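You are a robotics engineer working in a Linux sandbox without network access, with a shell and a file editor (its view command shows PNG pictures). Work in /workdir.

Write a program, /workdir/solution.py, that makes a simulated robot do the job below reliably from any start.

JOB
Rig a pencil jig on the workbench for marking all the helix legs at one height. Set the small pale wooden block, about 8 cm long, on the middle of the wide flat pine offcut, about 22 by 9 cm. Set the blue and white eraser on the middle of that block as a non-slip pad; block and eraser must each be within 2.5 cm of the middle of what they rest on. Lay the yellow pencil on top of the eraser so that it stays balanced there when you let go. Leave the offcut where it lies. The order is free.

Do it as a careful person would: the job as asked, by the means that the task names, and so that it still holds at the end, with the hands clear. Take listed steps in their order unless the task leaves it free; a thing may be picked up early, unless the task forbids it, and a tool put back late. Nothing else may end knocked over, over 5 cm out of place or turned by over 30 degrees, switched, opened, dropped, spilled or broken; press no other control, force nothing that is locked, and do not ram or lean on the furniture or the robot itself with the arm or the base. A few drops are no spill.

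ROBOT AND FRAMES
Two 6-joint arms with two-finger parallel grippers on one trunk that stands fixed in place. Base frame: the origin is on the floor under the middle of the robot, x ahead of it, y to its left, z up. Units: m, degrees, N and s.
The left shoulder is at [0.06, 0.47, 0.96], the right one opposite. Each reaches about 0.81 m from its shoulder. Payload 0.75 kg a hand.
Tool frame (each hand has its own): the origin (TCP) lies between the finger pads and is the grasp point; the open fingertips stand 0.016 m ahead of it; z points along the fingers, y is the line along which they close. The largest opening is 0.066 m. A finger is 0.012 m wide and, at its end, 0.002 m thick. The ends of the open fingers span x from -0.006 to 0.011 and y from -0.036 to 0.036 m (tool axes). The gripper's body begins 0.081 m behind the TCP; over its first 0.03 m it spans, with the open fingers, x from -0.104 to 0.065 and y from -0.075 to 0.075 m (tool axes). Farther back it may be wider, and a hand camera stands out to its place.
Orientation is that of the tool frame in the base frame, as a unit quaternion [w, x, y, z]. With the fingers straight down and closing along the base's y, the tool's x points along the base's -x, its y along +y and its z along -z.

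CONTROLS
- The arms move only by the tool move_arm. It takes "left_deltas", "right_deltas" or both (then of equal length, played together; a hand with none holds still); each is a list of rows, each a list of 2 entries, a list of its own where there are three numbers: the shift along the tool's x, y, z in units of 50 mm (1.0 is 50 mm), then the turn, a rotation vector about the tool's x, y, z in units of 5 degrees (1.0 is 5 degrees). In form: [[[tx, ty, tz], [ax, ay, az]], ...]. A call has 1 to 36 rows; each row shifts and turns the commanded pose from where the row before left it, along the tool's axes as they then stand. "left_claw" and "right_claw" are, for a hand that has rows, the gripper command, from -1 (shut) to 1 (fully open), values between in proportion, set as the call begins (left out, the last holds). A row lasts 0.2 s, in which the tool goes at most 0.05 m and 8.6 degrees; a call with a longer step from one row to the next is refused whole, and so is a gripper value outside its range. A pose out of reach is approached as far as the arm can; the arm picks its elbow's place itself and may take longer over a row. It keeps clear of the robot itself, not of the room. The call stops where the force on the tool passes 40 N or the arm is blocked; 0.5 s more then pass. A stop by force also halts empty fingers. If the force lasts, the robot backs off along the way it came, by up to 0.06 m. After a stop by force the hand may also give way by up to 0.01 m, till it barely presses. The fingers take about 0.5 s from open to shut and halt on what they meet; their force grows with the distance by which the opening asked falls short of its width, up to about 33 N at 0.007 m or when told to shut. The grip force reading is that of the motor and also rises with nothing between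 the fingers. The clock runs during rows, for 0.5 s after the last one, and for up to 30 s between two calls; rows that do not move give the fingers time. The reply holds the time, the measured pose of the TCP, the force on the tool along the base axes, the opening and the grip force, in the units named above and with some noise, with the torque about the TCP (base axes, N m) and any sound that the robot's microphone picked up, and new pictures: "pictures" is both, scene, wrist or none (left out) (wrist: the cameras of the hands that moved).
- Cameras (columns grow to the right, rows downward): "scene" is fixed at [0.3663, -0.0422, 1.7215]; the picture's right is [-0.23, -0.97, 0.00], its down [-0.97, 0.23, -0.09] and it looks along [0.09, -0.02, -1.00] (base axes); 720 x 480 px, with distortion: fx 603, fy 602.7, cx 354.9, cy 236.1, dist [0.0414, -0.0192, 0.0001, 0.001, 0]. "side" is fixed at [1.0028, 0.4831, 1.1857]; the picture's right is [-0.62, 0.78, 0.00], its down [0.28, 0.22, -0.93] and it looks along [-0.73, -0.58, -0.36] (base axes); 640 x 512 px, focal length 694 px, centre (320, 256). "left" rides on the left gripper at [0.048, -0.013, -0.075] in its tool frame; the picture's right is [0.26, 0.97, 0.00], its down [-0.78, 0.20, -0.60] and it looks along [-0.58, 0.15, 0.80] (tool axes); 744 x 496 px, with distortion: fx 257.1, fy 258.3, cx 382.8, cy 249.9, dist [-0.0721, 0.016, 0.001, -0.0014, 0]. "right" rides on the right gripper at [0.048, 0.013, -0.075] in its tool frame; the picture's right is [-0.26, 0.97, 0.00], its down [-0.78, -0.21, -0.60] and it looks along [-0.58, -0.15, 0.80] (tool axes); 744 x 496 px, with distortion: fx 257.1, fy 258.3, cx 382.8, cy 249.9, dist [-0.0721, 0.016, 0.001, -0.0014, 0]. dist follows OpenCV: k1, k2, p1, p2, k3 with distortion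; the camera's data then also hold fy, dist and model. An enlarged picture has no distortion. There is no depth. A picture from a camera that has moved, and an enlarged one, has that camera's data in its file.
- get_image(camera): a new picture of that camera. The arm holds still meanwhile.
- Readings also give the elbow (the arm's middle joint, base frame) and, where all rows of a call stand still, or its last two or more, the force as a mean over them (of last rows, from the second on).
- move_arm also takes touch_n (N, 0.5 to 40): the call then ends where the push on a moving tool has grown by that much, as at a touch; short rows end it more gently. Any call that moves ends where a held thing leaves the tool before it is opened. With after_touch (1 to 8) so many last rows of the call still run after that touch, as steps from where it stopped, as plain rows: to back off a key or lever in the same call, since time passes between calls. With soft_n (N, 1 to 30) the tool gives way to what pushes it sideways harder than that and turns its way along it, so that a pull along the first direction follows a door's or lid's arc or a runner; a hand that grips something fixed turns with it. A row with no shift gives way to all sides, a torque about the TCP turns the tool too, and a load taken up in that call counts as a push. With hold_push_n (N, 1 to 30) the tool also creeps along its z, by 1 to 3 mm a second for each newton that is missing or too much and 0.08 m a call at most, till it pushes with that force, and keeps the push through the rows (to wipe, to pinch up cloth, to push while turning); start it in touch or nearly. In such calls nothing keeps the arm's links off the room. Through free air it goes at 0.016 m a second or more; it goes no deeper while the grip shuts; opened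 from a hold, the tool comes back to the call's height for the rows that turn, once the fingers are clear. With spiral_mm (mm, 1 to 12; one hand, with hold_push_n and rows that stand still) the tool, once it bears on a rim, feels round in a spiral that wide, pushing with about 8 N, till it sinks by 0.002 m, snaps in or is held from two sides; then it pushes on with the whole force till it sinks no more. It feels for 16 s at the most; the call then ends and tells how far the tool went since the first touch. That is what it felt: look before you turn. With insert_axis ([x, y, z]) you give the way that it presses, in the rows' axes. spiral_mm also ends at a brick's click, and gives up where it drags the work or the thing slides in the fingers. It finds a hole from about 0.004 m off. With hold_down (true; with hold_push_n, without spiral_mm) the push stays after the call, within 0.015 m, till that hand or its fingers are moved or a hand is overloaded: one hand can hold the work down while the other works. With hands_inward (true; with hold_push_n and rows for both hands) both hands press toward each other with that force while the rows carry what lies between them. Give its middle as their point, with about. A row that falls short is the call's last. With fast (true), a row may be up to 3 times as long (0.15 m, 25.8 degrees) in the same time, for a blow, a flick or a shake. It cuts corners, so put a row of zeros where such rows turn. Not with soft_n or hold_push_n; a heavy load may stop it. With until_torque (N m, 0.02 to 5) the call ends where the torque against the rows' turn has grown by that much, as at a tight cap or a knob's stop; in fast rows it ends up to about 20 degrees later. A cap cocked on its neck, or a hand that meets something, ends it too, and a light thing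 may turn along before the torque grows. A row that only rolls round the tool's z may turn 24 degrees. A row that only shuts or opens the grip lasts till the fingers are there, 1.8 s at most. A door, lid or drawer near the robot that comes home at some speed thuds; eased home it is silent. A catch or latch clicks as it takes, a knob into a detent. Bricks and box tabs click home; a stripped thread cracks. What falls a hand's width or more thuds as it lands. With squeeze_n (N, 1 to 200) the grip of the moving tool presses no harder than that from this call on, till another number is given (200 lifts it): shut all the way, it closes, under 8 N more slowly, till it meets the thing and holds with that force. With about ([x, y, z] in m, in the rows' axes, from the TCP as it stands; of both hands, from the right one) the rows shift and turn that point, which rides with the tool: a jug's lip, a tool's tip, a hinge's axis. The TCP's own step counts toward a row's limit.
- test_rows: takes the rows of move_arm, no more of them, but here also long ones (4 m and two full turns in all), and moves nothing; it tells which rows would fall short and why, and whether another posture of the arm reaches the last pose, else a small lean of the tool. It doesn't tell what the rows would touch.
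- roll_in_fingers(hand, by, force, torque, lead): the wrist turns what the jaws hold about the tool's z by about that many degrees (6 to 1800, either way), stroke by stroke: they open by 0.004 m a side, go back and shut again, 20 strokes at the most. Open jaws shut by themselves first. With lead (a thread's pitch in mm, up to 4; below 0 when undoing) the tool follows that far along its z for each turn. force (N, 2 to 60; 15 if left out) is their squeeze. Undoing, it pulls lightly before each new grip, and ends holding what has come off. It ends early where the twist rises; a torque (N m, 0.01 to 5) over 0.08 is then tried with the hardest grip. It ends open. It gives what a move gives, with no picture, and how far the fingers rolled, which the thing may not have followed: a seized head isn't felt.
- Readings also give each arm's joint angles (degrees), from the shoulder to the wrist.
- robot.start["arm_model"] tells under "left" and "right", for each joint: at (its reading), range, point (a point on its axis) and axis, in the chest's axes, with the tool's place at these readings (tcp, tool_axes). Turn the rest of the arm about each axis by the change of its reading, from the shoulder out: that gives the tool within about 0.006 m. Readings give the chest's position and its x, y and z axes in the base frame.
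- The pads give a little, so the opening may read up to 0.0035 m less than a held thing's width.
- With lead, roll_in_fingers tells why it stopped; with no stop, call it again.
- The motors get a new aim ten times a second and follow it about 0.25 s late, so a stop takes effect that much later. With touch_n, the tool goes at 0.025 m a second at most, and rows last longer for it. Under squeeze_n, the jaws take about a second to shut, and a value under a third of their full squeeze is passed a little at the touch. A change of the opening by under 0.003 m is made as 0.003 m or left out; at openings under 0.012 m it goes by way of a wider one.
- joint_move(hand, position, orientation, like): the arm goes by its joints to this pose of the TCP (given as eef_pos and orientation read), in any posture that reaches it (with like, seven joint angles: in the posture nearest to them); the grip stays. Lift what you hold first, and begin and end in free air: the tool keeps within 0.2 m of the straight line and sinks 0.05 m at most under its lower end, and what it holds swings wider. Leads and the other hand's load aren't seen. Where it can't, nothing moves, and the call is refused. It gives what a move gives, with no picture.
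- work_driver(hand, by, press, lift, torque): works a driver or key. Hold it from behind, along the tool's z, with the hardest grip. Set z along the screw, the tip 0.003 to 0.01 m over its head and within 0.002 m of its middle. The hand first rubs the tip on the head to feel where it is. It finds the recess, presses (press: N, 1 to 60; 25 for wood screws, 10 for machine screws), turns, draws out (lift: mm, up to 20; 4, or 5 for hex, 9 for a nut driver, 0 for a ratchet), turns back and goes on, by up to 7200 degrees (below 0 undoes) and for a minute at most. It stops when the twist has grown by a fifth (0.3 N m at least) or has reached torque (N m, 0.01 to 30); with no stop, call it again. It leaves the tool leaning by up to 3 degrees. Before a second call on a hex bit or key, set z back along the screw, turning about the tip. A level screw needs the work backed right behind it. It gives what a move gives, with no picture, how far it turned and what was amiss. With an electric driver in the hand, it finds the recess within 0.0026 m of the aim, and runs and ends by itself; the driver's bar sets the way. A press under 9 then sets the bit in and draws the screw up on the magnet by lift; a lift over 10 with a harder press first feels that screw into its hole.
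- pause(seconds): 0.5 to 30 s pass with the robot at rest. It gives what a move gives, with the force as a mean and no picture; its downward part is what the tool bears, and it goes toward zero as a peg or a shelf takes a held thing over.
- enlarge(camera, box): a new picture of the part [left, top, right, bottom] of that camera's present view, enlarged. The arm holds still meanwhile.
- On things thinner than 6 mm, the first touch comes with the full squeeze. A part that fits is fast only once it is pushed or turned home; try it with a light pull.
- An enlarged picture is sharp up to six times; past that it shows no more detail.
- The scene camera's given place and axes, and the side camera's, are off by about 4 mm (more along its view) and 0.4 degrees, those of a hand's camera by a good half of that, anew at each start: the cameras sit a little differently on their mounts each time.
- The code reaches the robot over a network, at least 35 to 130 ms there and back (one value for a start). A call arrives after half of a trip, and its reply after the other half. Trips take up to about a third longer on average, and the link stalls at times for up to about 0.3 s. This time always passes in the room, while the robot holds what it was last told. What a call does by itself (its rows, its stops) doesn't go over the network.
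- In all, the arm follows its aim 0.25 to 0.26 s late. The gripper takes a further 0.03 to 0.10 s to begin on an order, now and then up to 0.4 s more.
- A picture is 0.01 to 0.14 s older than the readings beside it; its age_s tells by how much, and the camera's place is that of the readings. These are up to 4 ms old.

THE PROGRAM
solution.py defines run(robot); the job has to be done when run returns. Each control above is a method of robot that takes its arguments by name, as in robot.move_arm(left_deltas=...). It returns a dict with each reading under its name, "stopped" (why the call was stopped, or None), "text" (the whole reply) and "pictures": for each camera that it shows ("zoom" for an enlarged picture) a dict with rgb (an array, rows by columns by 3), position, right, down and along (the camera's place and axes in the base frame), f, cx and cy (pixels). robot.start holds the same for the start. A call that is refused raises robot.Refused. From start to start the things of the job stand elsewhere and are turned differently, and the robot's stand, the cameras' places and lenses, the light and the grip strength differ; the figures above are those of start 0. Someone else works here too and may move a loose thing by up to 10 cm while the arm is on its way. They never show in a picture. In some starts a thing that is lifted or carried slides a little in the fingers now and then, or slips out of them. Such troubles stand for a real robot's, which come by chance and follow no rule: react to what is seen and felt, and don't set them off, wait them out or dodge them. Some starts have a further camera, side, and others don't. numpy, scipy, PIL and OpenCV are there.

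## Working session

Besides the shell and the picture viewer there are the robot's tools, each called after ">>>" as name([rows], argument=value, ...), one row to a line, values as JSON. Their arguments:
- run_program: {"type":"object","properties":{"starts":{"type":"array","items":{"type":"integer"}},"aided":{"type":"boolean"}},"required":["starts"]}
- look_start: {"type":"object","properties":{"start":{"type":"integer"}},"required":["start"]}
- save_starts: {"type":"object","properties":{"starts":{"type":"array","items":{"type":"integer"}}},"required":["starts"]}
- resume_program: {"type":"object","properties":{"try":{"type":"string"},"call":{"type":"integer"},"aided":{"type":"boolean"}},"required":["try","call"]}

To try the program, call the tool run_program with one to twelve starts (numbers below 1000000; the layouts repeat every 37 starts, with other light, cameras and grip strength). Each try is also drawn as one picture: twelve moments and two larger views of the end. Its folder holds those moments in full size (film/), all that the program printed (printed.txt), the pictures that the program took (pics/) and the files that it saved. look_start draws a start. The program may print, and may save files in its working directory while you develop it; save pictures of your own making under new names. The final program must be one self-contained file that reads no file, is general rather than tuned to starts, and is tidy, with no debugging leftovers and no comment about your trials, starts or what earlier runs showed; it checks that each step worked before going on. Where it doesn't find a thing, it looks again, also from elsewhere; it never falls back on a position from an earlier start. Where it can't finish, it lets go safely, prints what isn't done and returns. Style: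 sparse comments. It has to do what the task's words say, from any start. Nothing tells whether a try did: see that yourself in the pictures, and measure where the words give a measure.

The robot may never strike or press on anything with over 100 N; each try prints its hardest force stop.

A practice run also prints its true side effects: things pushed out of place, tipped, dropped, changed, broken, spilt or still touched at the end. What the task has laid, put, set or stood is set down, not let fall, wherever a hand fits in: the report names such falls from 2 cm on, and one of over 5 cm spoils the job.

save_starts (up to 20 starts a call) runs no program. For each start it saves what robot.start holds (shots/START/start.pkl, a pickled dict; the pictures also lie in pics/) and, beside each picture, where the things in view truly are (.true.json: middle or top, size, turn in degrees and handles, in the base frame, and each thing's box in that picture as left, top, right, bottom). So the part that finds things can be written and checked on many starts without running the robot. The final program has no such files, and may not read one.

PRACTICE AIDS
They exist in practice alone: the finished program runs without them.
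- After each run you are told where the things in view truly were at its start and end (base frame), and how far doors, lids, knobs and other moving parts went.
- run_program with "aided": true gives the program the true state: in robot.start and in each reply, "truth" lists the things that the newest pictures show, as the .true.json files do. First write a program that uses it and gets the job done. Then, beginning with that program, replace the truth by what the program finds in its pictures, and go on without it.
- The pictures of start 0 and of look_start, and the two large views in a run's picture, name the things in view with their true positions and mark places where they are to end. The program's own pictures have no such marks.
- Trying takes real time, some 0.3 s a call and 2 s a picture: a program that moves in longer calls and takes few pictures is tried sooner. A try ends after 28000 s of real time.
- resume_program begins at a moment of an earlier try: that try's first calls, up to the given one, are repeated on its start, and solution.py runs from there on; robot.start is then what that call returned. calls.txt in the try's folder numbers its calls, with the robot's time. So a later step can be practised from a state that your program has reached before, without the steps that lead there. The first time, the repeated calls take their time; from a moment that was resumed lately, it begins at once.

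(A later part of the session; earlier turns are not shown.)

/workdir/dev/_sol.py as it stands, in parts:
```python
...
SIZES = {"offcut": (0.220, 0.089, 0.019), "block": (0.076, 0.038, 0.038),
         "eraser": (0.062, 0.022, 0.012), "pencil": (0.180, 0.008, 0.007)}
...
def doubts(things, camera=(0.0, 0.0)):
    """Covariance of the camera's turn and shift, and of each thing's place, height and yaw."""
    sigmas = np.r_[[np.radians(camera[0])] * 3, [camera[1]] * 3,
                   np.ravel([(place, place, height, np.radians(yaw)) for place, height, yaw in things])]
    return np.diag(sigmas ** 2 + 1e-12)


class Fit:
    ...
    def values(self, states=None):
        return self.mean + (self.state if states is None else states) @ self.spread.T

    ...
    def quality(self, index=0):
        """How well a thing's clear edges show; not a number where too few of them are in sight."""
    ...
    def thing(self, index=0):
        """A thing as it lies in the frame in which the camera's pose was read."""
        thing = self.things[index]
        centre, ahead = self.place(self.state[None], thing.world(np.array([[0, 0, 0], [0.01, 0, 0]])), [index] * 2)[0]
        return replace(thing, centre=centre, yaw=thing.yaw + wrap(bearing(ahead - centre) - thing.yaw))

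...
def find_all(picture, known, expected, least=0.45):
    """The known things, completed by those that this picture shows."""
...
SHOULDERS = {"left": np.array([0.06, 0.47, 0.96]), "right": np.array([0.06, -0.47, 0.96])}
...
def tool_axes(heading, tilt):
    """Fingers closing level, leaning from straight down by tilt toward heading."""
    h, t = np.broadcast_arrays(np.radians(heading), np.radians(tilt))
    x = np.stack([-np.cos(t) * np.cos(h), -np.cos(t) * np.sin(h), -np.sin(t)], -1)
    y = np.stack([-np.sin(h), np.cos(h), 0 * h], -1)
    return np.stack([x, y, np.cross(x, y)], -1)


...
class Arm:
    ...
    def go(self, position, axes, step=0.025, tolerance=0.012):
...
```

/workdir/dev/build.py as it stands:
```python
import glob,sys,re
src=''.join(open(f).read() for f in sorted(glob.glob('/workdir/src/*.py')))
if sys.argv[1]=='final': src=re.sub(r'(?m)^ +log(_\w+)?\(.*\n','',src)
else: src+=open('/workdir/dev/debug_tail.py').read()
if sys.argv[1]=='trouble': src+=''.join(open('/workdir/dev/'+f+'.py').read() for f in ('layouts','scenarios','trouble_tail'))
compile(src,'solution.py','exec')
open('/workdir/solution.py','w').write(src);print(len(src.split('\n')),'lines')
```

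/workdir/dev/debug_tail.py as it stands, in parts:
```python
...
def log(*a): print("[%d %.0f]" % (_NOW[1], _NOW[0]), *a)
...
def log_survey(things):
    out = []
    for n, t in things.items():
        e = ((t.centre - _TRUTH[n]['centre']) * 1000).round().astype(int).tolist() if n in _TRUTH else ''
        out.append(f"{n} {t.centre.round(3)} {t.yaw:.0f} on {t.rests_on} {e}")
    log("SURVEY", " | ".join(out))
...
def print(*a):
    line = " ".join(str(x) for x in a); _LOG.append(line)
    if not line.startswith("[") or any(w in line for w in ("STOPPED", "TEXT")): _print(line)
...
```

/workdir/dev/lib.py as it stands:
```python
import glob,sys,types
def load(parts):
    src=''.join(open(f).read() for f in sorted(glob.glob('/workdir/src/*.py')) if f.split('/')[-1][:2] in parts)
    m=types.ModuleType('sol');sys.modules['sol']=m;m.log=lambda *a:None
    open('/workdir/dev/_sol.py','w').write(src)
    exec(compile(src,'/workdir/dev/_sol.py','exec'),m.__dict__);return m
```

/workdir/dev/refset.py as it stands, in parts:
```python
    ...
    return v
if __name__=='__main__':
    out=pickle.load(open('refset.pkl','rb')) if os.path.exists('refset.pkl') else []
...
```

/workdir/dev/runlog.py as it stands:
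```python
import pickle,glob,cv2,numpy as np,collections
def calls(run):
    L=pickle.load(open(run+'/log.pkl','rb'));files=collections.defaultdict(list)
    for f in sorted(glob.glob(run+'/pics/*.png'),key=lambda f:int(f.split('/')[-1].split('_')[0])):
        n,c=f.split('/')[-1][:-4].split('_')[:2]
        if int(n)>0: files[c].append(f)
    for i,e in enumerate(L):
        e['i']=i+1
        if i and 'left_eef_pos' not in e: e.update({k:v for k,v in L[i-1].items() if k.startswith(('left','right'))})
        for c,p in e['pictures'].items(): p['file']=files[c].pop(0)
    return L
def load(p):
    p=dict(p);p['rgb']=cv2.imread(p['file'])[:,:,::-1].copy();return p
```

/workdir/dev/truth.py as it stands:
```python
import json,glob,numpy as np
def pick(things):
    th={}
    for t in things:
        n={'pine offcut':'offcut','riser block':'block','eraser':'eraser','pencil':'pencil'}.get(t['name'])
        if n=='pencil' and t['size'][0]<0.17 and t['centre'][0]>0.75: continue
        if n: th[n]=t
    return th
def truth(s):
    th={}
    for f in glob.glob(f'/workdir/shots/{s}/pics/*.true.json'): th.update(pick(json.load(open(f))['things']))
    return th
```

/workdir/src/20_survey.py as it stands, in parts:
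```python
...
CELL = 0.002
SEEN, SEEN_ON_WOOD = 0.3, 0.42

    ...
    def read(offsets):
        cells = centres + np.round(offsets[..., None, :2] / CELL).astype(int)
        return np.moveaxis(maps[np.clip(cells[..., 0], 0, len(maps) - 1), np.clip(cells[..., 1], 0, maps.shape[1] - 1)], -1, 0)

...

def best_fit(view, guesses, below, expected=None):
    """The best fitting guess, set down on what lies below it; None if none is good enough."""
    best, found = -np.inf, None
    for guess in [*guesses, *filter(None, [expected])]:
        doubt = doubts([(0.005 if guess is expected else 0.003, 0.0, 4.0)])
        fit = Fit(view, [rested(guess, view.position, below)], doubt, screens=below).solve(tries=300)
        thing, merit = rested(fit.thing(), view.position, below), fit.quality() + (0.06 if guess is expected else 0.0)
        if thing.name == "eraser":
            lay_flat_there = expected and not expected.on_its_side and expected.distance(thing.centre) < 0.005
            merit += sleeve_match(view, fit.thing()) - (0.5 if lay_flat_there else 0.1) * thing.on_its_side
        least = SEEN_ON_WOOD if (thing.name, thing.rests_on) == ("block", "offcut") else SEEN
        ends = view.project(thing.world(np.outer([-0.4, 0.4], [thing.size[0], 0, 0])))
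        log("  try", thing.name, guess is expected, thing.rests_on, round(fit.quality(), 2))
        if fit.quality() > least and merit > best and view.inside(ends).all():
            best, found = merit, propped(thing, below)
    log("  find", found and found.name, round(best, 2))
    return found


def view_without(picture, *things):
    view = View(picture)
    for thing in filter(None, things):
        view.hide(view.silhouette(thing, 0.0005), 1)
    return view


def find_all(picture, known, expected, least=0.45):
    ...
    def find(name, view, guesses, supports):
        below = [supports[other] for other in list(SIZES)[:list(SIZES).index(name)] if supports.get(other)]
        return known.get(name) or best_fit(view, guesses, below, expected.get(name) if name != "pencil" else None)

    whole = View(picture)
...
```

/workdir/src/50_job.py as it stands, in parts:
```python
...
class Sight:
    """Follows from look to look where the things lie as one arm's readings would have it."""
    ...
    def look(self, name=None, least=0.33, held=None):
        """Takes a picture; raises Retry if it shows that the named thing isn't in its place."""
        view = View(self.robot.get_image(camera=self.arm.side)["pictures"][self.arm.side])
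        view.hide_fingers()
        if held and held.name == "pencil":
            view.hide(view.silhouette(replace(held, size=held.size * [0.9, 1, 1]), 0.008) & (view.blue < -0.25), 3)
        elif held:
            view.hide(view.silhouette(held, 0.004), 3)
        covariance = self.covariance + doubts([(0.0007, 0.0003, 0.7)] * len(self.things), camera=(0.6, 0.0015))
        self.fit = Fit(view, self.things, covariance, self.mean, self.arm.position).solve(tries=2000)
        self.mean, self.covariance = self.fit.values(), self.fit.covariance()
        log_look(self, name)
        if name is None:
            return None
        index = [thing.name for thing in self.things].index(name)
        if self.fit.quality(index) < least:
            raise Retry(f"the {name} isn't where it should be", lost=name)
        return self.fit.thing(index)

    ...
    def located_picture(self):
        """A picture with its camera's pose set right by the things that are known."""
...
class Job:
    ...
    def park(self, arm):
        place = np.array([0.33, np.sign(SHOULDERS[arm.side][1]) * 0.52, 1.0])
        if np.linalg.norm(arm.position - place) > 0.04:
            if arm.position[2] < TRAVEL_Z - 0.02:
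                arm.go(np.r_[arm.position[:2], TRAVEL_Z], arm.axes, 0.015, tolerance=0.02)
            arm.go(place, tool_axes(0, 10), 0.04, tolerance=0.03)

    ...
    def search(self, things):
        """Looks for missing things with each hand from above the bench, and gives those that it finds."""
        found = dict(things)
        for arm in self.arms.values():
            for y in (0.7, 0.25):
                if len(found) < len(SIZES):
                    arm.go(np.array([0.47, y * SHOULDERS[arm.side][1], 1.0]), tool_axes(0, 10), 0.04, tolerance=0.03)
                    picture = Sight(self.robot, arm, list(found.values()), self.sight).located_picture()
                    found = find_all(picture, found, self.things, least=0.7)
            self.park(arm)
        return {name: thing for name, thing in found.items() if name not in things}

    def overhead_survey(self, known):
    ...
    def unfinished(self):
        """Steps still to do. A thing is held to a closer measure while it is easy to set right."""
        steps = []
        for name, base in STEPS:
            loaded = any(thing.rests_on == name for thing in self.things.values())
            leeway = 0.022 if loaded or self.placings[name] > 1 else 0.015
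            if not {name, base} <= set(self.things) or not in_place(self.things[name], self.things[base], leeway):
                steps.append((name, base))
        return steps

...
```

View /workdir/runs/019_start114/film.png

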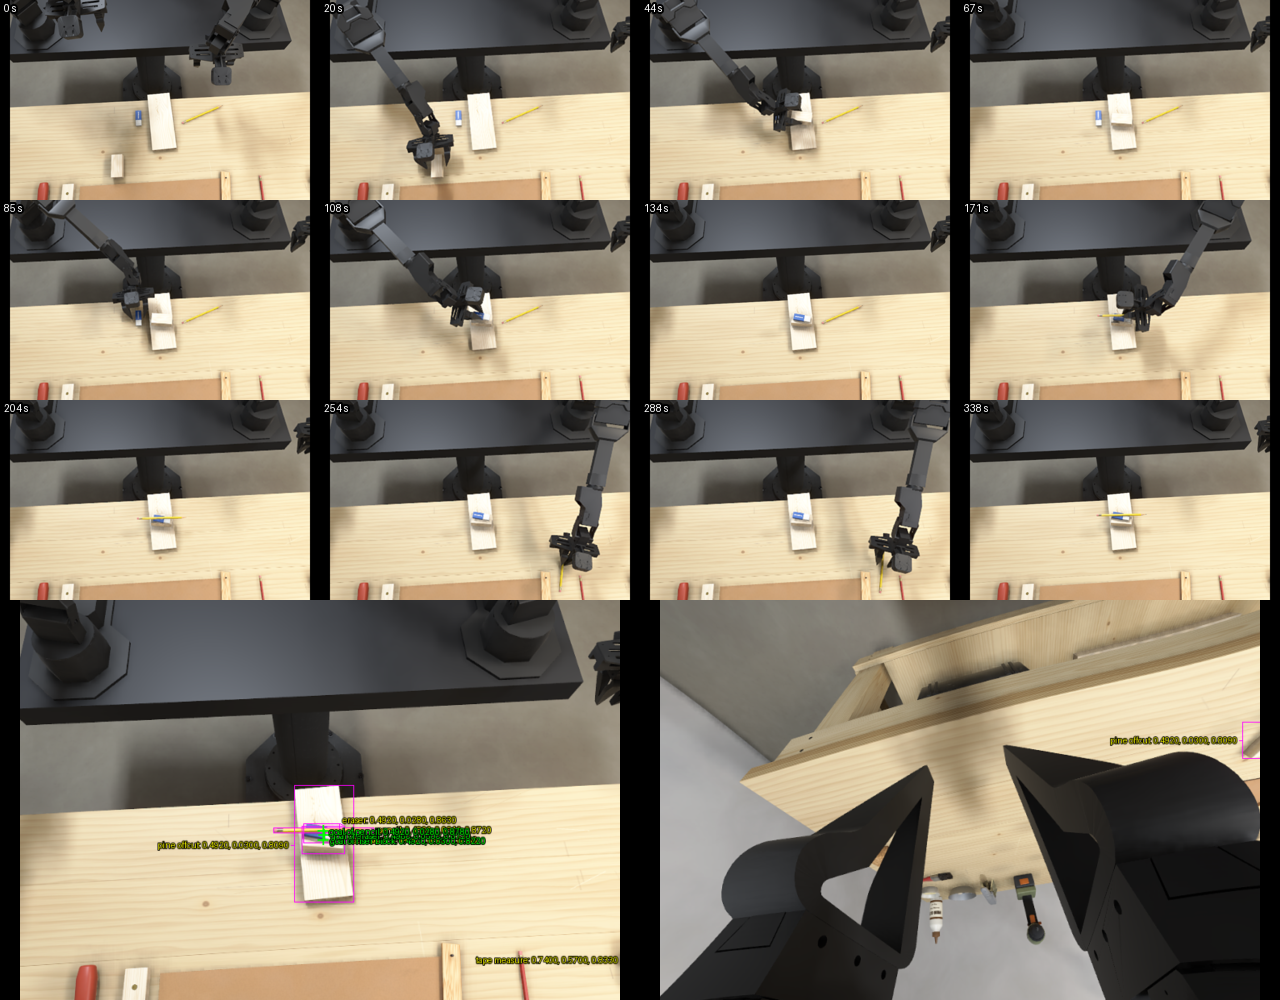

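View /workdir/runs/019_start113/film.png

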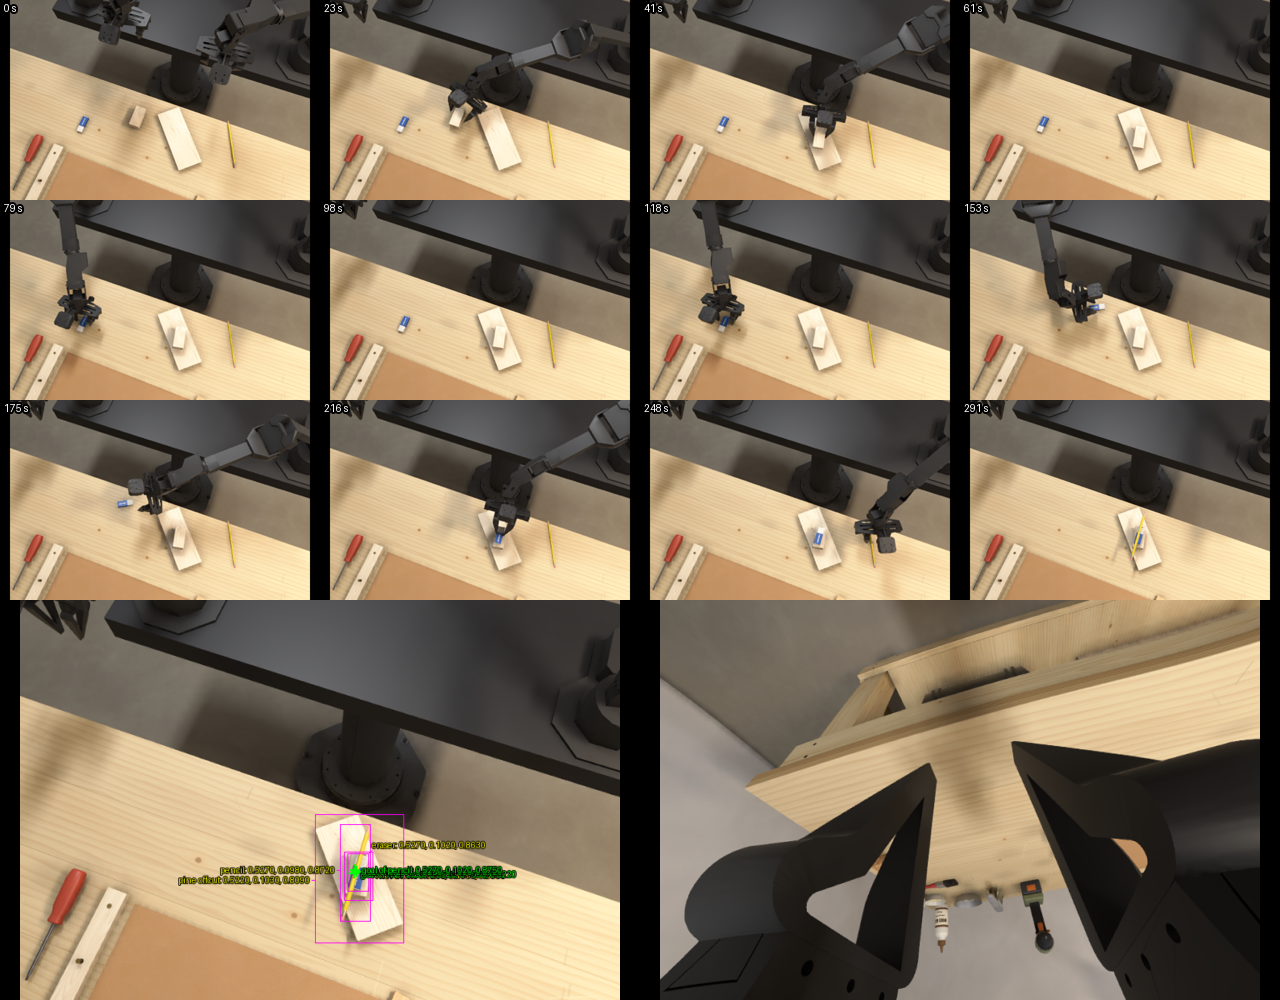

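```bash
cd /workdir/dev && cat > rp.py <<'E'
"""Replays overhead surveys of a run from its saved pictures: rp.py RUN [verbose-picture-numbers]"""
import lib,sys,json,glob,cv2,types,numpy as np
S=lib.load(['00','10','20','30','40','50'])
np.set_printoptions(suppress=True,precision=3)
def load(f):
    p=json.load(open(f[:-4]+'.json'));p['rgb']=cv2.imread(f)[:,:,::-1].copy();return p
def show(T): return ' | '.join(f'{n} {t.centre} {t.yaw:.0f} {t.rests_on}{" SIDE" if t.on_its_side else ""}' for n,t in T.items())
if __name__=='__main__':
    d='/workdir/runs/'+sys.argv[1];prev={}
    for f in sorted(glob.glob(d+'/pics/*_scene.png'))[1:]:
        n=int(f.split('/')[-1][:3]);z=glob.glob(d+f'/pics/{n+1:03d}_zoom.png')
        S.log=(lambda *a:print('   ',*a)) if str(n) in sys.argv[2:] else (lambda *a:None)
        job=S.Job.__new__(S.Job);job.robot=types.SimpleNamespace(get_image=lambda camera:{'pictures':{'scene':load(f)}})
        job.close_up=lambda *a:load(z[0] if z else f)
        exp=dict(prev)
        if prev and prev['block'].rests_on=='bench': exp['block']=S.replace(prev['block'],centre=prev['offcut'].centre+0.0285*S.UP,rests_on='offcut',yaw=float(__import__('os').environ.get('YAW',0)))
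        job.things=exp;T=job.overhead_survey({});print(n,show(T));prev=prev|T
E
head -c 600 ../runs/019_start114/pics/179_zoom.json; YAW=83 python rp.py 019_start114 178 195
python - <<'E'
import cv2,numpy as np
d='/workdir/runs/019_start114/pics/'
cv2.imwrite('/workdir/dev/o.png',np.hstack([cv2.imread(d+f) for f in ('179_zoom.png','302_zoom.png')]))
E
```

```text
{"position": [0.7545, 0.0014, 1.6717], "right": [0.0513, 0.9987, 0.0], "down": [0.9224, -0.0474, -0.3832], "along": [-0.3827, 0.0196, -0.9237], "f": 1880.4, "cx": 322.9, "cy": 77.3, "age_s": 0.055}4 offcut [0.49  0.027 0.81 ] 3 bench | block [ 0.651 -0.136  0.819] 0 bench | eraser [ 0.474 -0.06   0.806] 360 bench | pencil [0.47  0.19  0.804] 111 bench
62 offcut [0.49  0.027 0.81 ] 3 bench | block [0.497 0.029 0.838] 83 offcut | eraser [ 0.474 -0.06   0.806] 360 bench | pencil [0.47  0.19  0.804] 111 bench
126 offcut [0.49  0.027 0.81 ] 3 bench | block [0.497 0.029 0.838] 83 offcut | eraser [0.497 0.029 0.863] 76 block | pencil [0.47  0.19  0.804] 111 bench
      try pencil False eraser 0.57
      find pencil 0.57
      try eraser False block 0.58
      try eraser False block 0.49
      try eraser False block 0.61
      try eraser False block nan
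      try eraser True block 0.6
      find eraser 1.43
      guess offcut 0.49
      try offcut False bench 0.79
      try offcut True bench 0.78
      find offcut 0.84
      guess block 0.41
      try block True offcut 0.32
      find None -inf
      try eraser False offcut 0.57
      try eraser False offcut 0.49
      try eraser False offcut 0.6
      try eraser False offcut nan
      try eraser True offcut 0.62
      find eraser 1.49
      try pencil False eraser 0.56
      find pencil 0.56
      try pencil False eraser 0.62
      find pencil 0.62
      try eraser False block 0.47
      try eraser False block 0.38
      try eraser False block 0.44
      try eraser False block 0.33
      try eraser True block 0.46
      find eraser 1.39
      guess block 0.27
      try block True offcut 0.41
      find None -inf
      try eraser False offcut 0.43
      try eraser False offcut 0.39
      try eraser False offcut 0.39
      try eraser False offcut 0.35
      try eraser True offcut 0.43
      find eraser 1.3
      try pencil False eraser 0.54
      find pencil 0.54
178 offcut [0.49  0.027 0.81 ] 3 bench | eraser [0.485 0.01  0.825] 256 offcut | pencil [0.488 0.033 0.835] 88 eraser
      try pencil False block 0.58
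      find pencil 0.58
      try eraser False block 0.58
      try eraser False block 0.49
      try eraser False block 0.62
      try eraser False block nan
      try eraser True block 0.48
      find eraser 1.32
      guess offcut 0.54
      try offcut False bench 0.79
      try offcut True bench 0.78
      find offcut 0.84
      guess block 0.41
      try block True offcut 0.31
      find None -inf
      try eraser False offcut 0.58
      try eraser False offcut 0.5
      try eraser False offcut 0.61
      try eraser False offcut nan
      try eraser True offcut 0.49
      find eraser 1.38
      try pencil False eraser 0.57
      find pencil 0.57
      try pencil False block 0.56
      find pencil 0.56
      try eraser False block 0.47
      try eraser False block 0.39
      try eraser False block 0.44
      try eraser False block 0.33
      try eraser True block 0.39
      find eraser 1.36
      guess block 0.28
      try block True offcut 0.33
      find None -inf
      try eraser False offcut 0.42
      try eraser False offcut 0.39
      try eraser False offcut 0.39
      try eraser False offcut 0.35
      try eraser True offcut 0.39
      find eraser 1.36
      try pencil False eraser 0.54
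      find pencil 0.54
195 offcut [0.49  0.027 0.81 ] 3 bench | eraser [0.485 0.01  0.825] 257 offcut | pencil [0.488 0.033 0.835] 88 eraser
241 offcut [0.49  0.027 0.81 ] 3 bench | block [0.497 0.028 0.838] 83 offcut | eraser [0.49  0.026 0.863] 76 block | pencil [0.672 0.305 0.804] 164 bench
243 offcut [0.49  0.027 0.81 ] 3 bench | block [0.497 0.028 0.838] 83 offcut | eraser [0.49  0.026 0.863] 76 block | pencil [0.672 0.305 0.804] 164 bench
301 offcut [0.49  0.027 0.81 ] 3 bench | block [0.497 0.027 0.838] 83 offcut | eraser [0.491 0.026 0.863] 76 block | pencil [0.488 0.027 0.873] 88 eraser
```

View /workdir/dev/o.png

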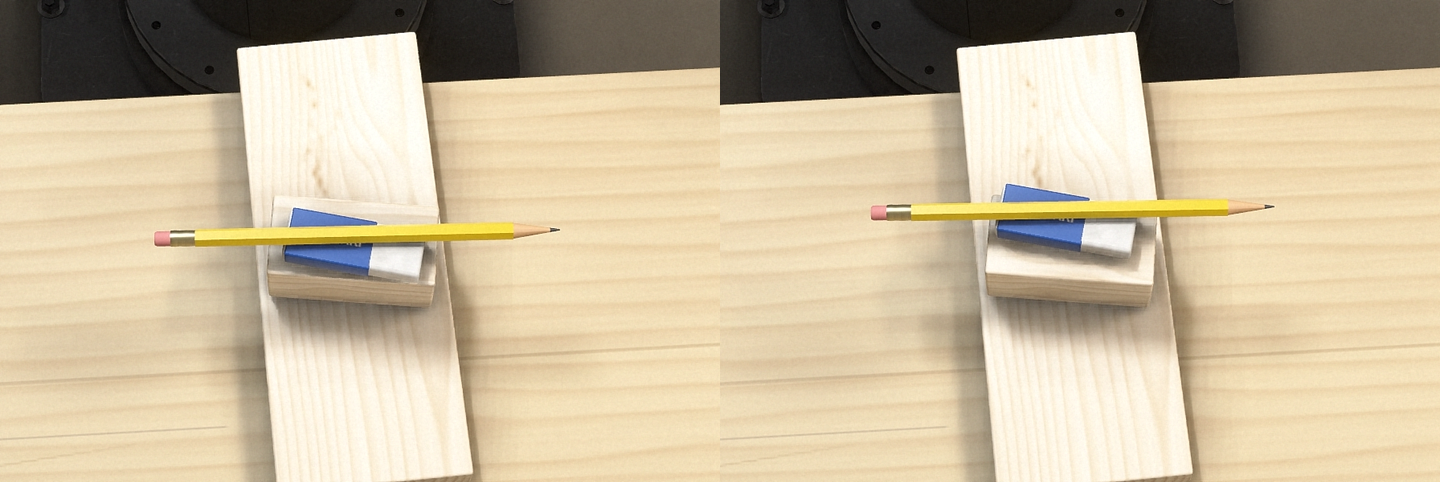

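```bash
cd /workdir && python dev/build.py debug && cat >> solution.py <<'E'
_search = Job.search
def search(self, things):
    log("BEFORE SEARCH"); log_survey(things)
    found = _search(self, things); log("SEARCHED", list(found)); log_survey(found); return found
Job.search = search
E
```

```text
1366 lines
```

>>> run_program(starts=[114], aided=true)

```text
start 114: the program ran to its end; ended at 198 s after 155 calls; force stops 0; side effects: none; picture: runs/020_start114/film.png
truly, at the start (base frame, m): riser block middle [0.652, -0.134, 0.819], turned 0.0 degrees; pine offcut middle [0.492, 0.03, 0.809], turned 3.0 degrees; eraser middle [0.476, -0.057, 0.806], turned 0.0 degrees; pencil middle [0.472, 0.193, 0.803], turned 111.0 degrees
truly, at the end (base frame, m): riser block middle [0.496, 0.032, 0.838], turned 79.0 degrees; pine offcut middle [0.492, 0.03, 0.809], turned 3.0 degrees; eraser middle [0.499, 0.034, 0.863], turned 74.0 degrees; pencil middle [0.497, 0.037, 0.872], turned 88.0 degrees; tape measure middle [0.74, 0.57, 0.833], turned 70.0 degrees
truly, parts that move: first batten screw turns from 0 (shut) to 1800 (open) degrees: -0 at the start, -0 to -0 on the way, -0 at the end; second screw shank slides from 0 (shut) to 14 (open) mm: 11.2 at the start, 11.2 to 11.2 on the way, 11.2 at the end
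The jig is rigged.
```

```bash
cd /workdir && grep -n "SURVEY\|PLAN\|SEARCH\|Trouble\|LOOK None\|PLACED" runs/020_start114/log.txt | cut -c1-290 | sed -n 7,40p
```

```text
190:[99 130] SURVEY offcut [0.49  0.027 0.81 ] 3 on bench [-2, -3, 1] | eraser [0.497 0.031 0.863] 74 on block [-1, -3, 0] | pencil [0.47  0.19  0.804] 111 on bench [-2, -3, 1] | block [0.495 0.029 0.838] 79 on offcut [-1, -3, 0]
192:[99 130] PLAN pencil left heading -69 skew 0 tilt 34 0.036 -> [0.4967 0.0314 0.869 ] -90.0 True cross 16
245:[151 190] PLACED pencil err [ 2.8 -2.7 -4. ] yaw 2.0
289:[155 196] SURVEY offcut [0.49  0.027 0.81 ] 3 on bench [-2, -3, 1] | block [0.495 0.029 0.838] 79 on offcut [-1, -3, 0] | eraser [0.497 0.032 0.863] 74 on block [-2, -2, 0] | pencil [0.495 0.033 0.873] 88 on eraser [-2, -4, 1]
```

```bash
cd /workdir/dev && cat > c2.py <<'E'
from rp import *
d='/workdir/runs/019_start114/pics/'
def job_for(n,prev):
    job=S.Job.__new__(S.Job);job.robot=types.SimpleNamespace(get_image=lambda camera:{'pictures':{'scene':load(d+f'{n:03d}_scene.png')}})
    job.close_up=lambda *a:load(d+f'{n+1:03d}_zoom.png');job.things=prev;return job
T0=job_for(4,{}) ;T0.close_up=None;T0=T0.overhead_survey({})
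T0['block']=S.replace(T0['block'],centre=T0['offcut'].centre+0.0285*S.UP,rests_on='offcut',yaw=83)
T1=job_for(62,T0).overhead_survey({});T2=job_for(126,T1).overhead_survey({})
T2['pencil']=S.replace(T2['pencil'],centre=T2['eraser'].centre+.0095*S.UP,yaw=90,rests_on='eraser')
T3=job_for(178,T2).overhead_survey({});print(show(T3))
S.log_look=lambda s,n:print('look',np.degrees(s.mean[:3]),s.mean[3:6],[round(s.fit.quality(i),2) for i in range(len(s.things))])
found=dict(T3)
for side,a,b in (('left',181,182),('left',184,185),('right',189,190),('right',192,193)):
    pics=[load(d+f'{k}_{side}.png') for k in (a,b)]
    robot=types.SimpleNamespace(get_image=lambda camera:{'pictures':{camera:pics.pop(0)}})
    arm=types.SimpleNamespace(side=side,position=np.array([.47,(.7 if a in(181,189) else .25)*S.SHOULDERS[side][1],1.0]))
    S.log=lambda *a:print('   ',*a)
    p=S.Sight(robot,arm,list(found.values())).located_picture();found=S.find_all(p,found,T2,least=.7);print(show(found))
S.log=lambda *a:None
T4=job_for(195,T2).overhead_survey({k:v for k,v in found.items() if k not in T3});print(show(T4))
T4['pencil']=S.replace(T4['pencil'],centre=np.array([.67,.3,.8035]),rests_on='bench')
S.log=lambda *a:print('   ',*a)
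T5=job_for(241,T4).overhead_survey({});print(show(T5))
E
python c2.py
```

```text
offcut [0.49  0.027 0.81 ] 3 bench | eraser [0.485 0.01  0.825] 256 offcut | pencil [0.488 0.033 0.835] 88 eraser
look [ 0.302 -3.053  1.178] [ 0.003 -0.     0.001] [0.59, 0.0, 0.01]
      guess block 0.45
      try block True offcut 0.44
      find None -inf
offcut [0.49  0.027 0.81 ] 3 bench | eraser [0.485 0.01  0.825] 256 offcut | pencil [0.488 0.033 0.835] 88 eraser
look [-1.291 -5.957  1.878] [ 0.02  -0.01   0.004] [0.65, 0.23, 0.56]
      guess block 0.41
      try block True offcut 0.17
      find None -inf
offcut [0.49  0.027 0.81 ] 3 bench | eraser [0.485 0.01  0.825] 256 offcut | pencil [0.488 0.033 0.835] 88 eraser
look [-3.016  1.912 -2.055] [ 0.    -0.005 -0.003] [0.71, nan, 0.0]
      guess block 0.46
      try block True offcut 0.51
      find None -inf
offcut [0.49  0.027 0.81 ] 3 bench | eraser [0.485 0.01  0.825] 256 offcut | pencil [0.488 0.033 0.835] 88 eraser
look [-0.514 -4.366 -2.376] [ 0.007 -0.015  0.014] [0.29, 0.33, 0.52]
      guess block 0.54
      try block True offcut 0.13
      find None -inf
offcut [0.49  0.027 0.81 ] 3 bench | eraser [0.485 0.01  0.825] 256 offcut | pencil [0.488 0.033 0.835] 88 eraser
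offcut [0.49  0.027 0.81 ] 3 bench | eraser [0.485 0.01  0.825] 256 offcut | pencil [0.488 0.033 0.835] 88 eraser
      try pencil False bench 0.57
      find pencil 0.57
      try eraser False offcut 0.53
      try eraser False offcut 0.47
      try eraser False offcut 0.36
      try eraser False offcut 0.35
      try eraser True offcut 0.49
      find eraser 1.47
      guess offcut 0.33
      try offcut True bench 0.78
      find offcut 0.84
      guess block 0.4
      find None -inf
      try eraser False offcut 0.53
      try eraser False offcut 0.47
      try eraser False offcut 0.36
      try eraser False offcut 0.35
      try eraser True offcut 0.49
      find eraser 1.47
      try pencil False bench 0.57
      find pencil 0.57
      try eraser False offcut 0.44
      try eraser False offcut 0.37
      try eraser False offcut 0.31
      try eraser False offcut 0.28
      try eraser True offcut 0.36
      find eraser 1.28
      guess block 0.39
      find None -inf
      try eraser False offcut 0.44
      try eraser False offcut 0.37
      try eraser False offcut 0.31
      try eraser False offcut 0.28
      try eraser True offcut 0.36
      find eraser 1.28
offcut [0.49  0.027 0.81 ] 3 bench | eraser [0.477 0.027 0.825] 75 offcut | pencil [0.672 0.305 0.804] 164 bench
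```

```bash
cd /workdir && python - <<'E'
def sub(f,a,b,n=1):
    s=open(f).read(); assert s.count(a)==n,(f,a,s.count(a)); open(f,'w').write(s.replace(a,b))
SV,J='src/20_survey.py','src/50_job.py'
sub(SV,"SEEN, SEEN_ON_WOOD = 0.3, 0.42","SEEN, SEEN_ON_WOOD, SEEN_UNDER_LOAD = 0.3, 0.42, 0.2")
sub(SV,"def best_fit(view, guesses, below, expected=None):","def best_fit(view, guesses, below, expected, loaded):")
sub(SV,"""        doubt = doubts([(0.005 if guess is expected else 0.003, 0.0, 4.0)])
""","""        settled = guess is expected and loaded
        doubt = doubts([(0.002, 0.0, 2.0) if settled else (0.005 if guess is expected else 0.003, 0.0, 4.0)])
""")
sub(SV,"""        least = SEEN_ON_WOOD if (thing.name, thing.rests_on) == ("block", "offcut") else SEEN
""","""        least = SEEN_UNDER_LOAD if settled else SEEN_ON_WOOD if (thing.name, thing.rests_on) == ("block", "offcut") else SEEN
""")
sub(SV,"""        return known.get(name) or best_fit(view, guesses, below, expected.get(name) if name != "pencil" else None)
""","""        return known.get(name) or best_fit(view, guesses, below, expected.get(name) if name != "pencil" else None,
                                           bears_something(name, expected))
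""")
sub(SV,"""def view_without(picture, *things):""","""def bears_something(name, things):
    return any(thing.rests_on == name for thing in things.values())


def view_without(picture, *things):""")
sub(J,"""            loaded = any(thing.rests_on == name for thing in self.things.values())
            leeway = 0.022 if loaded or self.placings[name] > 1 else 0.015
""","""            leeway = 0.022 if bears_something(name, self.things) or self.placings[name] > 1 else 0.015
""")
sub(J,"""        found = dict(things)
        for arm in self.arms.values():
            for y in (0.7, 0.25):
                if len(found) < len(SIZES):
                    arm.go(np.array([0.47, y * SHOULDERS[arm.side][1], 1.0]), tool_axes(0, 10), 0.04, tolerance=0.03)
                    picture = Sight(self.robot, arm, list(found.values()), self.sight).located_picture()
                    found = find_all(picture, found, self.things, least=0.7)
            self.park(arm)
        return {name: thing for name, thing in found.items() if name not in things}
""","""        marks, found = {name: thing for name, thing in things.items() if thing.rests_on == "bench"}, {}
        for arm in self.arms.values():
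            for y in (0.7, 0.25):
                if len(things | found) < len(SIZES):
                    arm.go(np.array([0.47, y * SHOULDERS[arm.side][1], 1.0]), tool_axes(0, 10), 0.04, tolerance=0.03)
                    picture = Sight(self.robot, arm, list(marks.values()), self.sight).located_picture()
                    seen = find_all(picture, marks | found, self.things, least=0.7)
                    found = {name: thing for name, thing in seen.items() if name not in things}
            self.park(arm)
        return found
""")
E
cd dev; YAW=83 python rp.py 019_start114; sed -i 's/^found=dict(T3)/found={k:v for k,v in T3.items() if v.rests_on=="bench"};marks=dict(found)/; s/list(found.values())).located_picture();found=S.find_all(p,found/list(marks.values())).located_picture();found=S.find_all(p,marks/' c2.py; python c2.py | grep -v "try\|find" | head -20
```

```text
4 offcut [0.49  0.027 0.81 ] 3 bench | block [ 0.651 -0.136  0.819] 0 bench | eraser [ 0.474 -0.06   0.806] 360 bench | pencil [0.47  0.19  0.804] 111 bench
62 offcut [0.49  0.027 0.81 ] 3 bench | block [0.497 0.029 0.838] 83 offcut | eraser [ 0.474 -0.06   0.806] 360 bench | pencil [0.47  0.19  0.804] 111 bench
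126 offcut [0.49  0.027 0.81 ] 3 bench | block [0.497 0.029 0.838] 83 offcut | eraser [0.497 0.029 0.863] 76 block | pencil [0.47  0.19  0.804] 111 bench
178 offcut [0.49  0.027 0.81 ] 3 bench | block [0.497 0.028 0.838] 83 offcut | eraser [0.502 0.029 0.863] 76 block | pencil [0.499 0.028 0.873] 88 eraser
195 offcut [0.49  0.027 0.81 ] 3 bench | block [0.497 0.028 0.838] 83 offcut | eraser [0.502 0.029 0.863] 76 block | pencil [0.499 0.028 0.873] 88 eraser
241 offcut [0.49  0.027 0.81 ] 3 bench | block [0.497 0.028 0.838] 83 offcut | eraser [0.49  0.026 0.863] 76 block | pencil [0.672 0.305 0.804] 164 bench
243 offcut [0.49  0.027 0.81 ] 3 bench | block [0.497 0.028 0.838] 83 offcut | eraser [0.49  0.026 0.863] 76 block | pencil [0.672 0.305 0.804] 164 bench
301 offcut [0.49  0.027 0.81 ] 3 bench | block [0.497 0.027 0.838] 83 offcut | eraser [0.491 0.026 0.863] 76 block | pencil [0.488 0.027 0.873] 88 eraser
offcut [0.49  0.027 0.81 ] 3 bench | block [0.497 0.028 0.838] 83 offcut | eraser [0.502 0.029 0.863] 76 block | pencil [0.499 0.028 0.873] 88 eraser
look [ 0.574 -3.381  1.153] [ 0.003 -0.002  0.001] [0.59]
      guess block 0.44
offcut [0.49  0.027 0.81 ] 3 bench
look [-1.975 -2.725  0.445] [ 0.    -0.005  0.001] [0.53]
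      guess block 0.37
offcut [0.49  0.027 0.81 ] 3 bench | block [0.5   0.027 0.838] 83 offcut | eraser [0.506 0.026 0.863] 78 block | pencil [0.503 0.025 0.873] 89 eraser
look [-3.009  1.952 -2.083] [ 0.    -0.005 -0.003] [0.7]
      guess block 0.46
offcut [0.49  0.027 0.81 ] 3 bench
look [-3.879  0.127 -2.354] [ 0.002 -0.005 -0.003] [0.62]
      guess block 0.43
offcut [0.49  0.027 0.81 ] 3 bench | block [0.499 0.028 0.838] 83 offcut | eraser [0.504 0.026 0.863] 77 block | pencil [0.502 0.029 0.873] 88 eraser
offcut [0.49  0.027 0.81 ] 3 bench | block [0.497 0.028 0.838] 83 offcut | eraser [0.502 0.029 0.863] 76 block | pencil [0.499 0.028 0.873] 88 eraser
      guess offcut 0.33
      guess block 0.4
      guess block 0.34
offcut [0.49  0.027 0.81 ] 3 bench | block [0.497 0.028 0.838] 83 offcut | eraser [0.49  0.026 0.863] 76 block | pencil [0.672 0.305 0.804] 164 bench
```

```bash
cd /workdir && for r in runs/018_*; do echo -n "$r "; grep SURVEY $r/log.txt | tail -2 | grep -o "eraser \[[^]]*\] [0-9-]* on [a-z]* \[[^]]*\]" | tr '\n' ' '; echo; done; cd dev; python seqtest.py '018_start7[4-8]' 5 | cut -c1-170
```

```text
runs/018_start37 eraser [0.539 0.034 0.863] 139 on block [9, 6, 0] eraser [0.54  0.032 0.863] 138 on block [9, 6, 0] 
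runs/018_start38 eraser [ 0.584 -0.043  0.863] 36 on block [-4, 12, 0] eraser [ 0.584 -0.042  0.863] 36 on block [-5, 13, 0] 
runs/018_start39 eraser [0.53  0.105 0.863] 182 on block [-1, 1, 0] eraser [0.531 0.105 0.863] 183 on block [-1, 1, 0] 
runs/018_start41 eraser [0.529 0.136 0.863] -28 on block [2, -4, 0] eraser [0.53  0.134 0.863] -26 on block [2, -5, 0] 
runs/018_start74 eraser [0.52  0.034 0.863] -41 on block [-2, 3, 0] eraser [0.521 0.032 0.863] -41 on block [-2, 3, 0] 
runs/018_start75 eraser [ 0.591 -0.044  0.863] 35 on block [2, 3, 0] eraser [ 0.591 -0.042  0.863] 35 on block [2, 3, 0] 
runs/018_start76 eraser [0.548 0.116 0.863] 174 on block [10, 6, 0] eraser [0.548 0.116 0.863] 173 on block [9, 6, 0] 
runs/018_start77 eraser [0.5   0.02  0.863] 102 on block [-2, -4, 0] eraser [0.5   0.02  0.863] 102 on block [-2, -3, 0] 
runs/018_start78 eraser [0.519 0.139 0.863] -26 on block [-7, 1, 0] eraser [0.519 0.139 0.863] -26 on block [-7, 0, 0] 
runs/018_start79 eraser [0.558 0.185 0.863] 128 on block [1, -1, 0] eraser [0.559 0.187 0.863] 128 on block [1, 0, 0] 
runs/018_start80 eraser [0.526 0.21  0.863] 157 on block [3, 1, 0] eraser [0.527 0.209 0.863] 157 on block [3, 0, 0] 
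runs/018_start81 eraser [0.518 0.152 0.863] 206 on block [0, -2, 0] eraser [0.519 0.152 0.863] 206 on block [-1, -2, 0] 
018_start74   3 off   0  0  1   0 ben |blo  -0  2  0   0 ben |era   0  3  0   0 ben |pen   2 -2  1   0 ben  1.1s gb0.81
018_start74  29 off   0  0  1   0 ben |blo   1 -2  0   0 off |era   0  2  0   1 ben |pen   2 -2  1   0 ben  1.5s go0.72 Eo0.72 go0.68 Eo0.70
018_start74  71 off   0  0  1   0 ben |blo  -1  0  0   1 off |era   0  3  0   1 ben |pen   2 -2  1   0 ben  1.4s go0.58 Eo0.20 go0.62 Eo0.08
018_start74 130 off   0  0  1   0 ben |blo  -1  0  0   1 off |era  -0  2  0  -1 ben |pen   2 -2  1   0 ben  1.5s go0.58 Eo0.58 go0.62 Eo0.62
018_start74 182 off   0  0  1   0 ben |blo  -0  0  0   1 off |era   0  0  0  -1 blo |pen   2 -2  1   0 ben  2.0s Eo0.52 go0.56 Eo0.56
018_start75   3 off   0  0  1   1 ben |blo   1  1  0   0 ben |era   2 -0  0  -0 ben |pen   0  1  1  -0 ben  0.9s gb0.78
018_start75  30 off   0  0  1   1 ben |blo   1 -1  0   0 off |era   2 -0  0  -0 ben |pen   1  1  1  -0 ben  1.5s go0.64 Eo0.66 go0.65 Eo0.66
018_start75  78 off   0  0  1   1 ben |blo   1 -0  0   1 off |era   1 -0  0   0 ben |pen   1  1  1  -0 ben  1.4s go0.58 Eo0.20 go0.62 Eo0.13
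018_start75 136 off   0  0  1   1 ben |blo   1 -0  0   1 off |era   0  0  0  -1 blo |pen   0  1  1  -0 ben  1.9s go0.46 Eo0.63 Eo0.61
018_start75 184 off   0  0  1   1 ben |blo   1 -0  0   1 off |era   0  0  0  -1 blo |pen  -2 -1  1   0 ben  2.0s go0.45 Eo0.62 Eo0.61
018_start76   3 off   0  0  1   0 ben |blo  -0 -1  0  -0 ben |era  -1 -1  0   1 ben |pen   3  0  1   0 ben  1.1s gb0.81
018_start76  25 off   0  0  1   0 ben |blo  -1  0  0   0 ben |era  -1 -1  0   1 ben |pen   2 -0  1   0 ben  1.2s gb0.84 Eb0.11
018_start76  68 off   0  0  1   0 ben |blo  -1  1  0  -1 ben |era  -1 -1  0   1 ben |pen   2  0  1   0 ben  1.2s gb0.80 Eb0.23
018_start76 111 off   0  0  1   0 ben |blo  -1  1  0  -0 off |era  -1 -1  0   1 ben |pen   2  0  1   0 ben  1.5s go0.61 Eo0.61 go0.64 Eo0.64
018_start76 156 off   0  0  1   0 ben |blo  -1  1  0   0 off |era  -1  0  0  -0 ben |pen   2  0  1   0 ben  1.6s go0.61 Eo0.62 go0.63 Eo0.63
018_start77   3 off   0  0  1  -1 ben |blo  -1  1  0  -0 ben |era  -0  1  0  -0 ben |pen  -2 -1  1  -0 ben  1.0s gb0.80
018_start77  48 off   0  0  1  -1 ben |blo   0 -1  0   0 off |era  -0  1  0  -0 ben |pen  -2 -1  1  -0 ben  1.5s go0.63 Eo0.63 go0.67 Eo0.67
018_start77  57 off   0  0  1  -1 ben |blo   0 -1  0   0 off |era  -1  1  0   2 ben |pen  -2 -1  1  -0 ben  1.7s go0.63 Eo0.61 go0.67 Eo0.62
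018_start77  99 off   0  0  1  -1 ben |blo   0 -1  0   0 off |era   0 -0  0  -2 blo |pen  -2 -1  1  -0 ben  2.3s go0.49 Eo0.60 go0.63 Eo0.63
018_start77 139 off   0  0  1  -1 ben |blo   1 -0  0   0 off |era   0 -1  0  -1 blo |pen  -2 -1  1  -0 ben  1.9s Eo0.49 go0.42 Eo0.57
018_start78   3 off   0  0  1   1 ben |blo   0 -1  0   0 ben |era  -0 -0  0  -0 ben |pen   0  1  1   1 ben  1.0s gb0.80
018_start78  43 off   0  0  1   1 ben |blo   1  1  0   0 off |era  -0  0  0  -0 ben |pen   0  1  1   1 ben  1.5s go0.54 Eo0.54 go0.56 Eo0.56
018_start78  54 off   0  0  1   1 ben |blo   1  1  0   0 off |era   1  0  0   2 ben |pen   0  1  1   1 ben  1.5s go0.54 Eo0.55 go0.56 Eo0.56
018_start78 106 off   0  0  1   1 ben |blo   1  1  0   0 off |era   1  1  0  -1 blo |pen   0  1  1   1 ben  2.0s Eo0.58 go0.39 Eo0.55
018_start78 138 off   0  0  1   1 ben |blo   1  1  0   0 off |era   1  1  0  -1 blo |pen  -0  1  1   0 ben  1.9s Eo0.56 Eo0.55
```

```bash
cd /workdir && python dev/build.py final && awk 'length>120{print FNR": "length": "$0}' solution.py | cut -c1-200
```

```text
1281 lines
86: 123: EDGE_GAINS = np.array([[11.0, 2.5, 2.5, 18.0, 0.15, 0.5], [2.5, 0.0, 0.0, 3.0, 0.0, 0.5], [-2.5, 0.0, 0.0, -4.0, 0.0, 0.5],
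124: 130:         self.sleeve = (self.blue - self.red > np.maximum(0.56, 0.3 - 0.5 * self.light)) & (self.red < -0.15) & (self.light > -1.6)
165: 123:         values = cv2.remap(image.astype(np.float32, copy=False), table, None, cv2.INTER_LINEAR, borderValue=(outside,) * 4)
203: 123:     return replace(eraser, centre=eraser.world(np.array([SLEEVE_SHIFT, 0, 0])), size=np.r_[SLEEVE_LENGTH, eraser.size[1:]])
207: 123:     """The edges by which a thing is known: ends, a point on their inner side, kind, kind before the offcut, and weight."""
322: 121:             evidence = self.view.evidence(probes, self.normals[:, None], self.kinds[:, None], 2.0 if window > 5 else 1.0)
329: 125:                 change = np.linalg.solve(normal + unit, (np.einsum("kmi,km->ki", weighted, gap) - states)[..., None])[..., 0]
342: 128:                 cloud = states[random.integers(len(states), size=tries)] + spread * random.normal(size=(tries, len(self.state)))
442: 122:     maps = np.dstack([*np.gradient(colour * 4, axis=(0, 1)), colour[..., 1], covered, filled, foreign]).astype(np.float32)
449: 127:         return np.moveaxis(maps[np.clip(cells[..., 0], 0, len(maps) - 1), np.clip(cells[..., 1], 0, maps.shape[1] - 1)], -1, 0)
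460: 128:         inside, beyond = read(0.6 * points[:, ::2])[6].mean(axis=(0, 1)), read(points[:, 1:5] + 0.012 * normals)[7].mean(axis=1)
499: 126:     blue = (view.blue > 0.3) & (view.red < -0.13) & view.silhouette(eraser, 0.015) & view.grown(view.sleeve, 2) & ~view.hidden
514: 125:         least = SEEN_UNDER_LOAD if settled else SEEN_ON_WOOD if (thing.name, thing.rests_on) == ("block", "offcut") else SEEN
705: 130:                 self.sag = np.clip(self.sag + 0.6 * (target - self.q), self.lag() - self.friction(), self.lag() + self.friction())
901: 130:         best = (np.inf if self.aside else final.min(), np.r_[self.base.centre[:2], self.base.top], HEADINGS[final.argmin()], True)
964: 128:         """How shut fingers tip the thing flat from its side, or else draw it into the open by its top: grasp, tip and shift."""
972: 144:             shift = min((length * turn_z(thing.yaw + turn)[:, 0] for turn in range(0, 360, 30) for length in (0.03, 0.06)), key=self.shift_cost)
1023: 125:         """What the arm will read with its TCP at a point of the last look: the hand is askew, but the arm's motion isn't."""
1043: 133:     return np.hypot(along, across) < leeway and across < min(base.size[1] / 2 - 0.003, 0.7 * leeway + 0.01 * (thing.name == "block"))
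1158: 126:         goal, axes = self.approach(planner, grasp, lambda heading: grasp_offset(heading, grasp.tilt, grasp.depth, thing.name))
1160: 134:         floor = thing.rests_on == "bench" or thing.rests_on in self.things and clearance(tips, [self.things[thing.rests_on]]) < -0.003
1276: 139:         print("Not done, or not seen to be done: " + ", ".join(f"{name} on the {base}" for name, base in self.unfinished() or STEPS) + ".")
```

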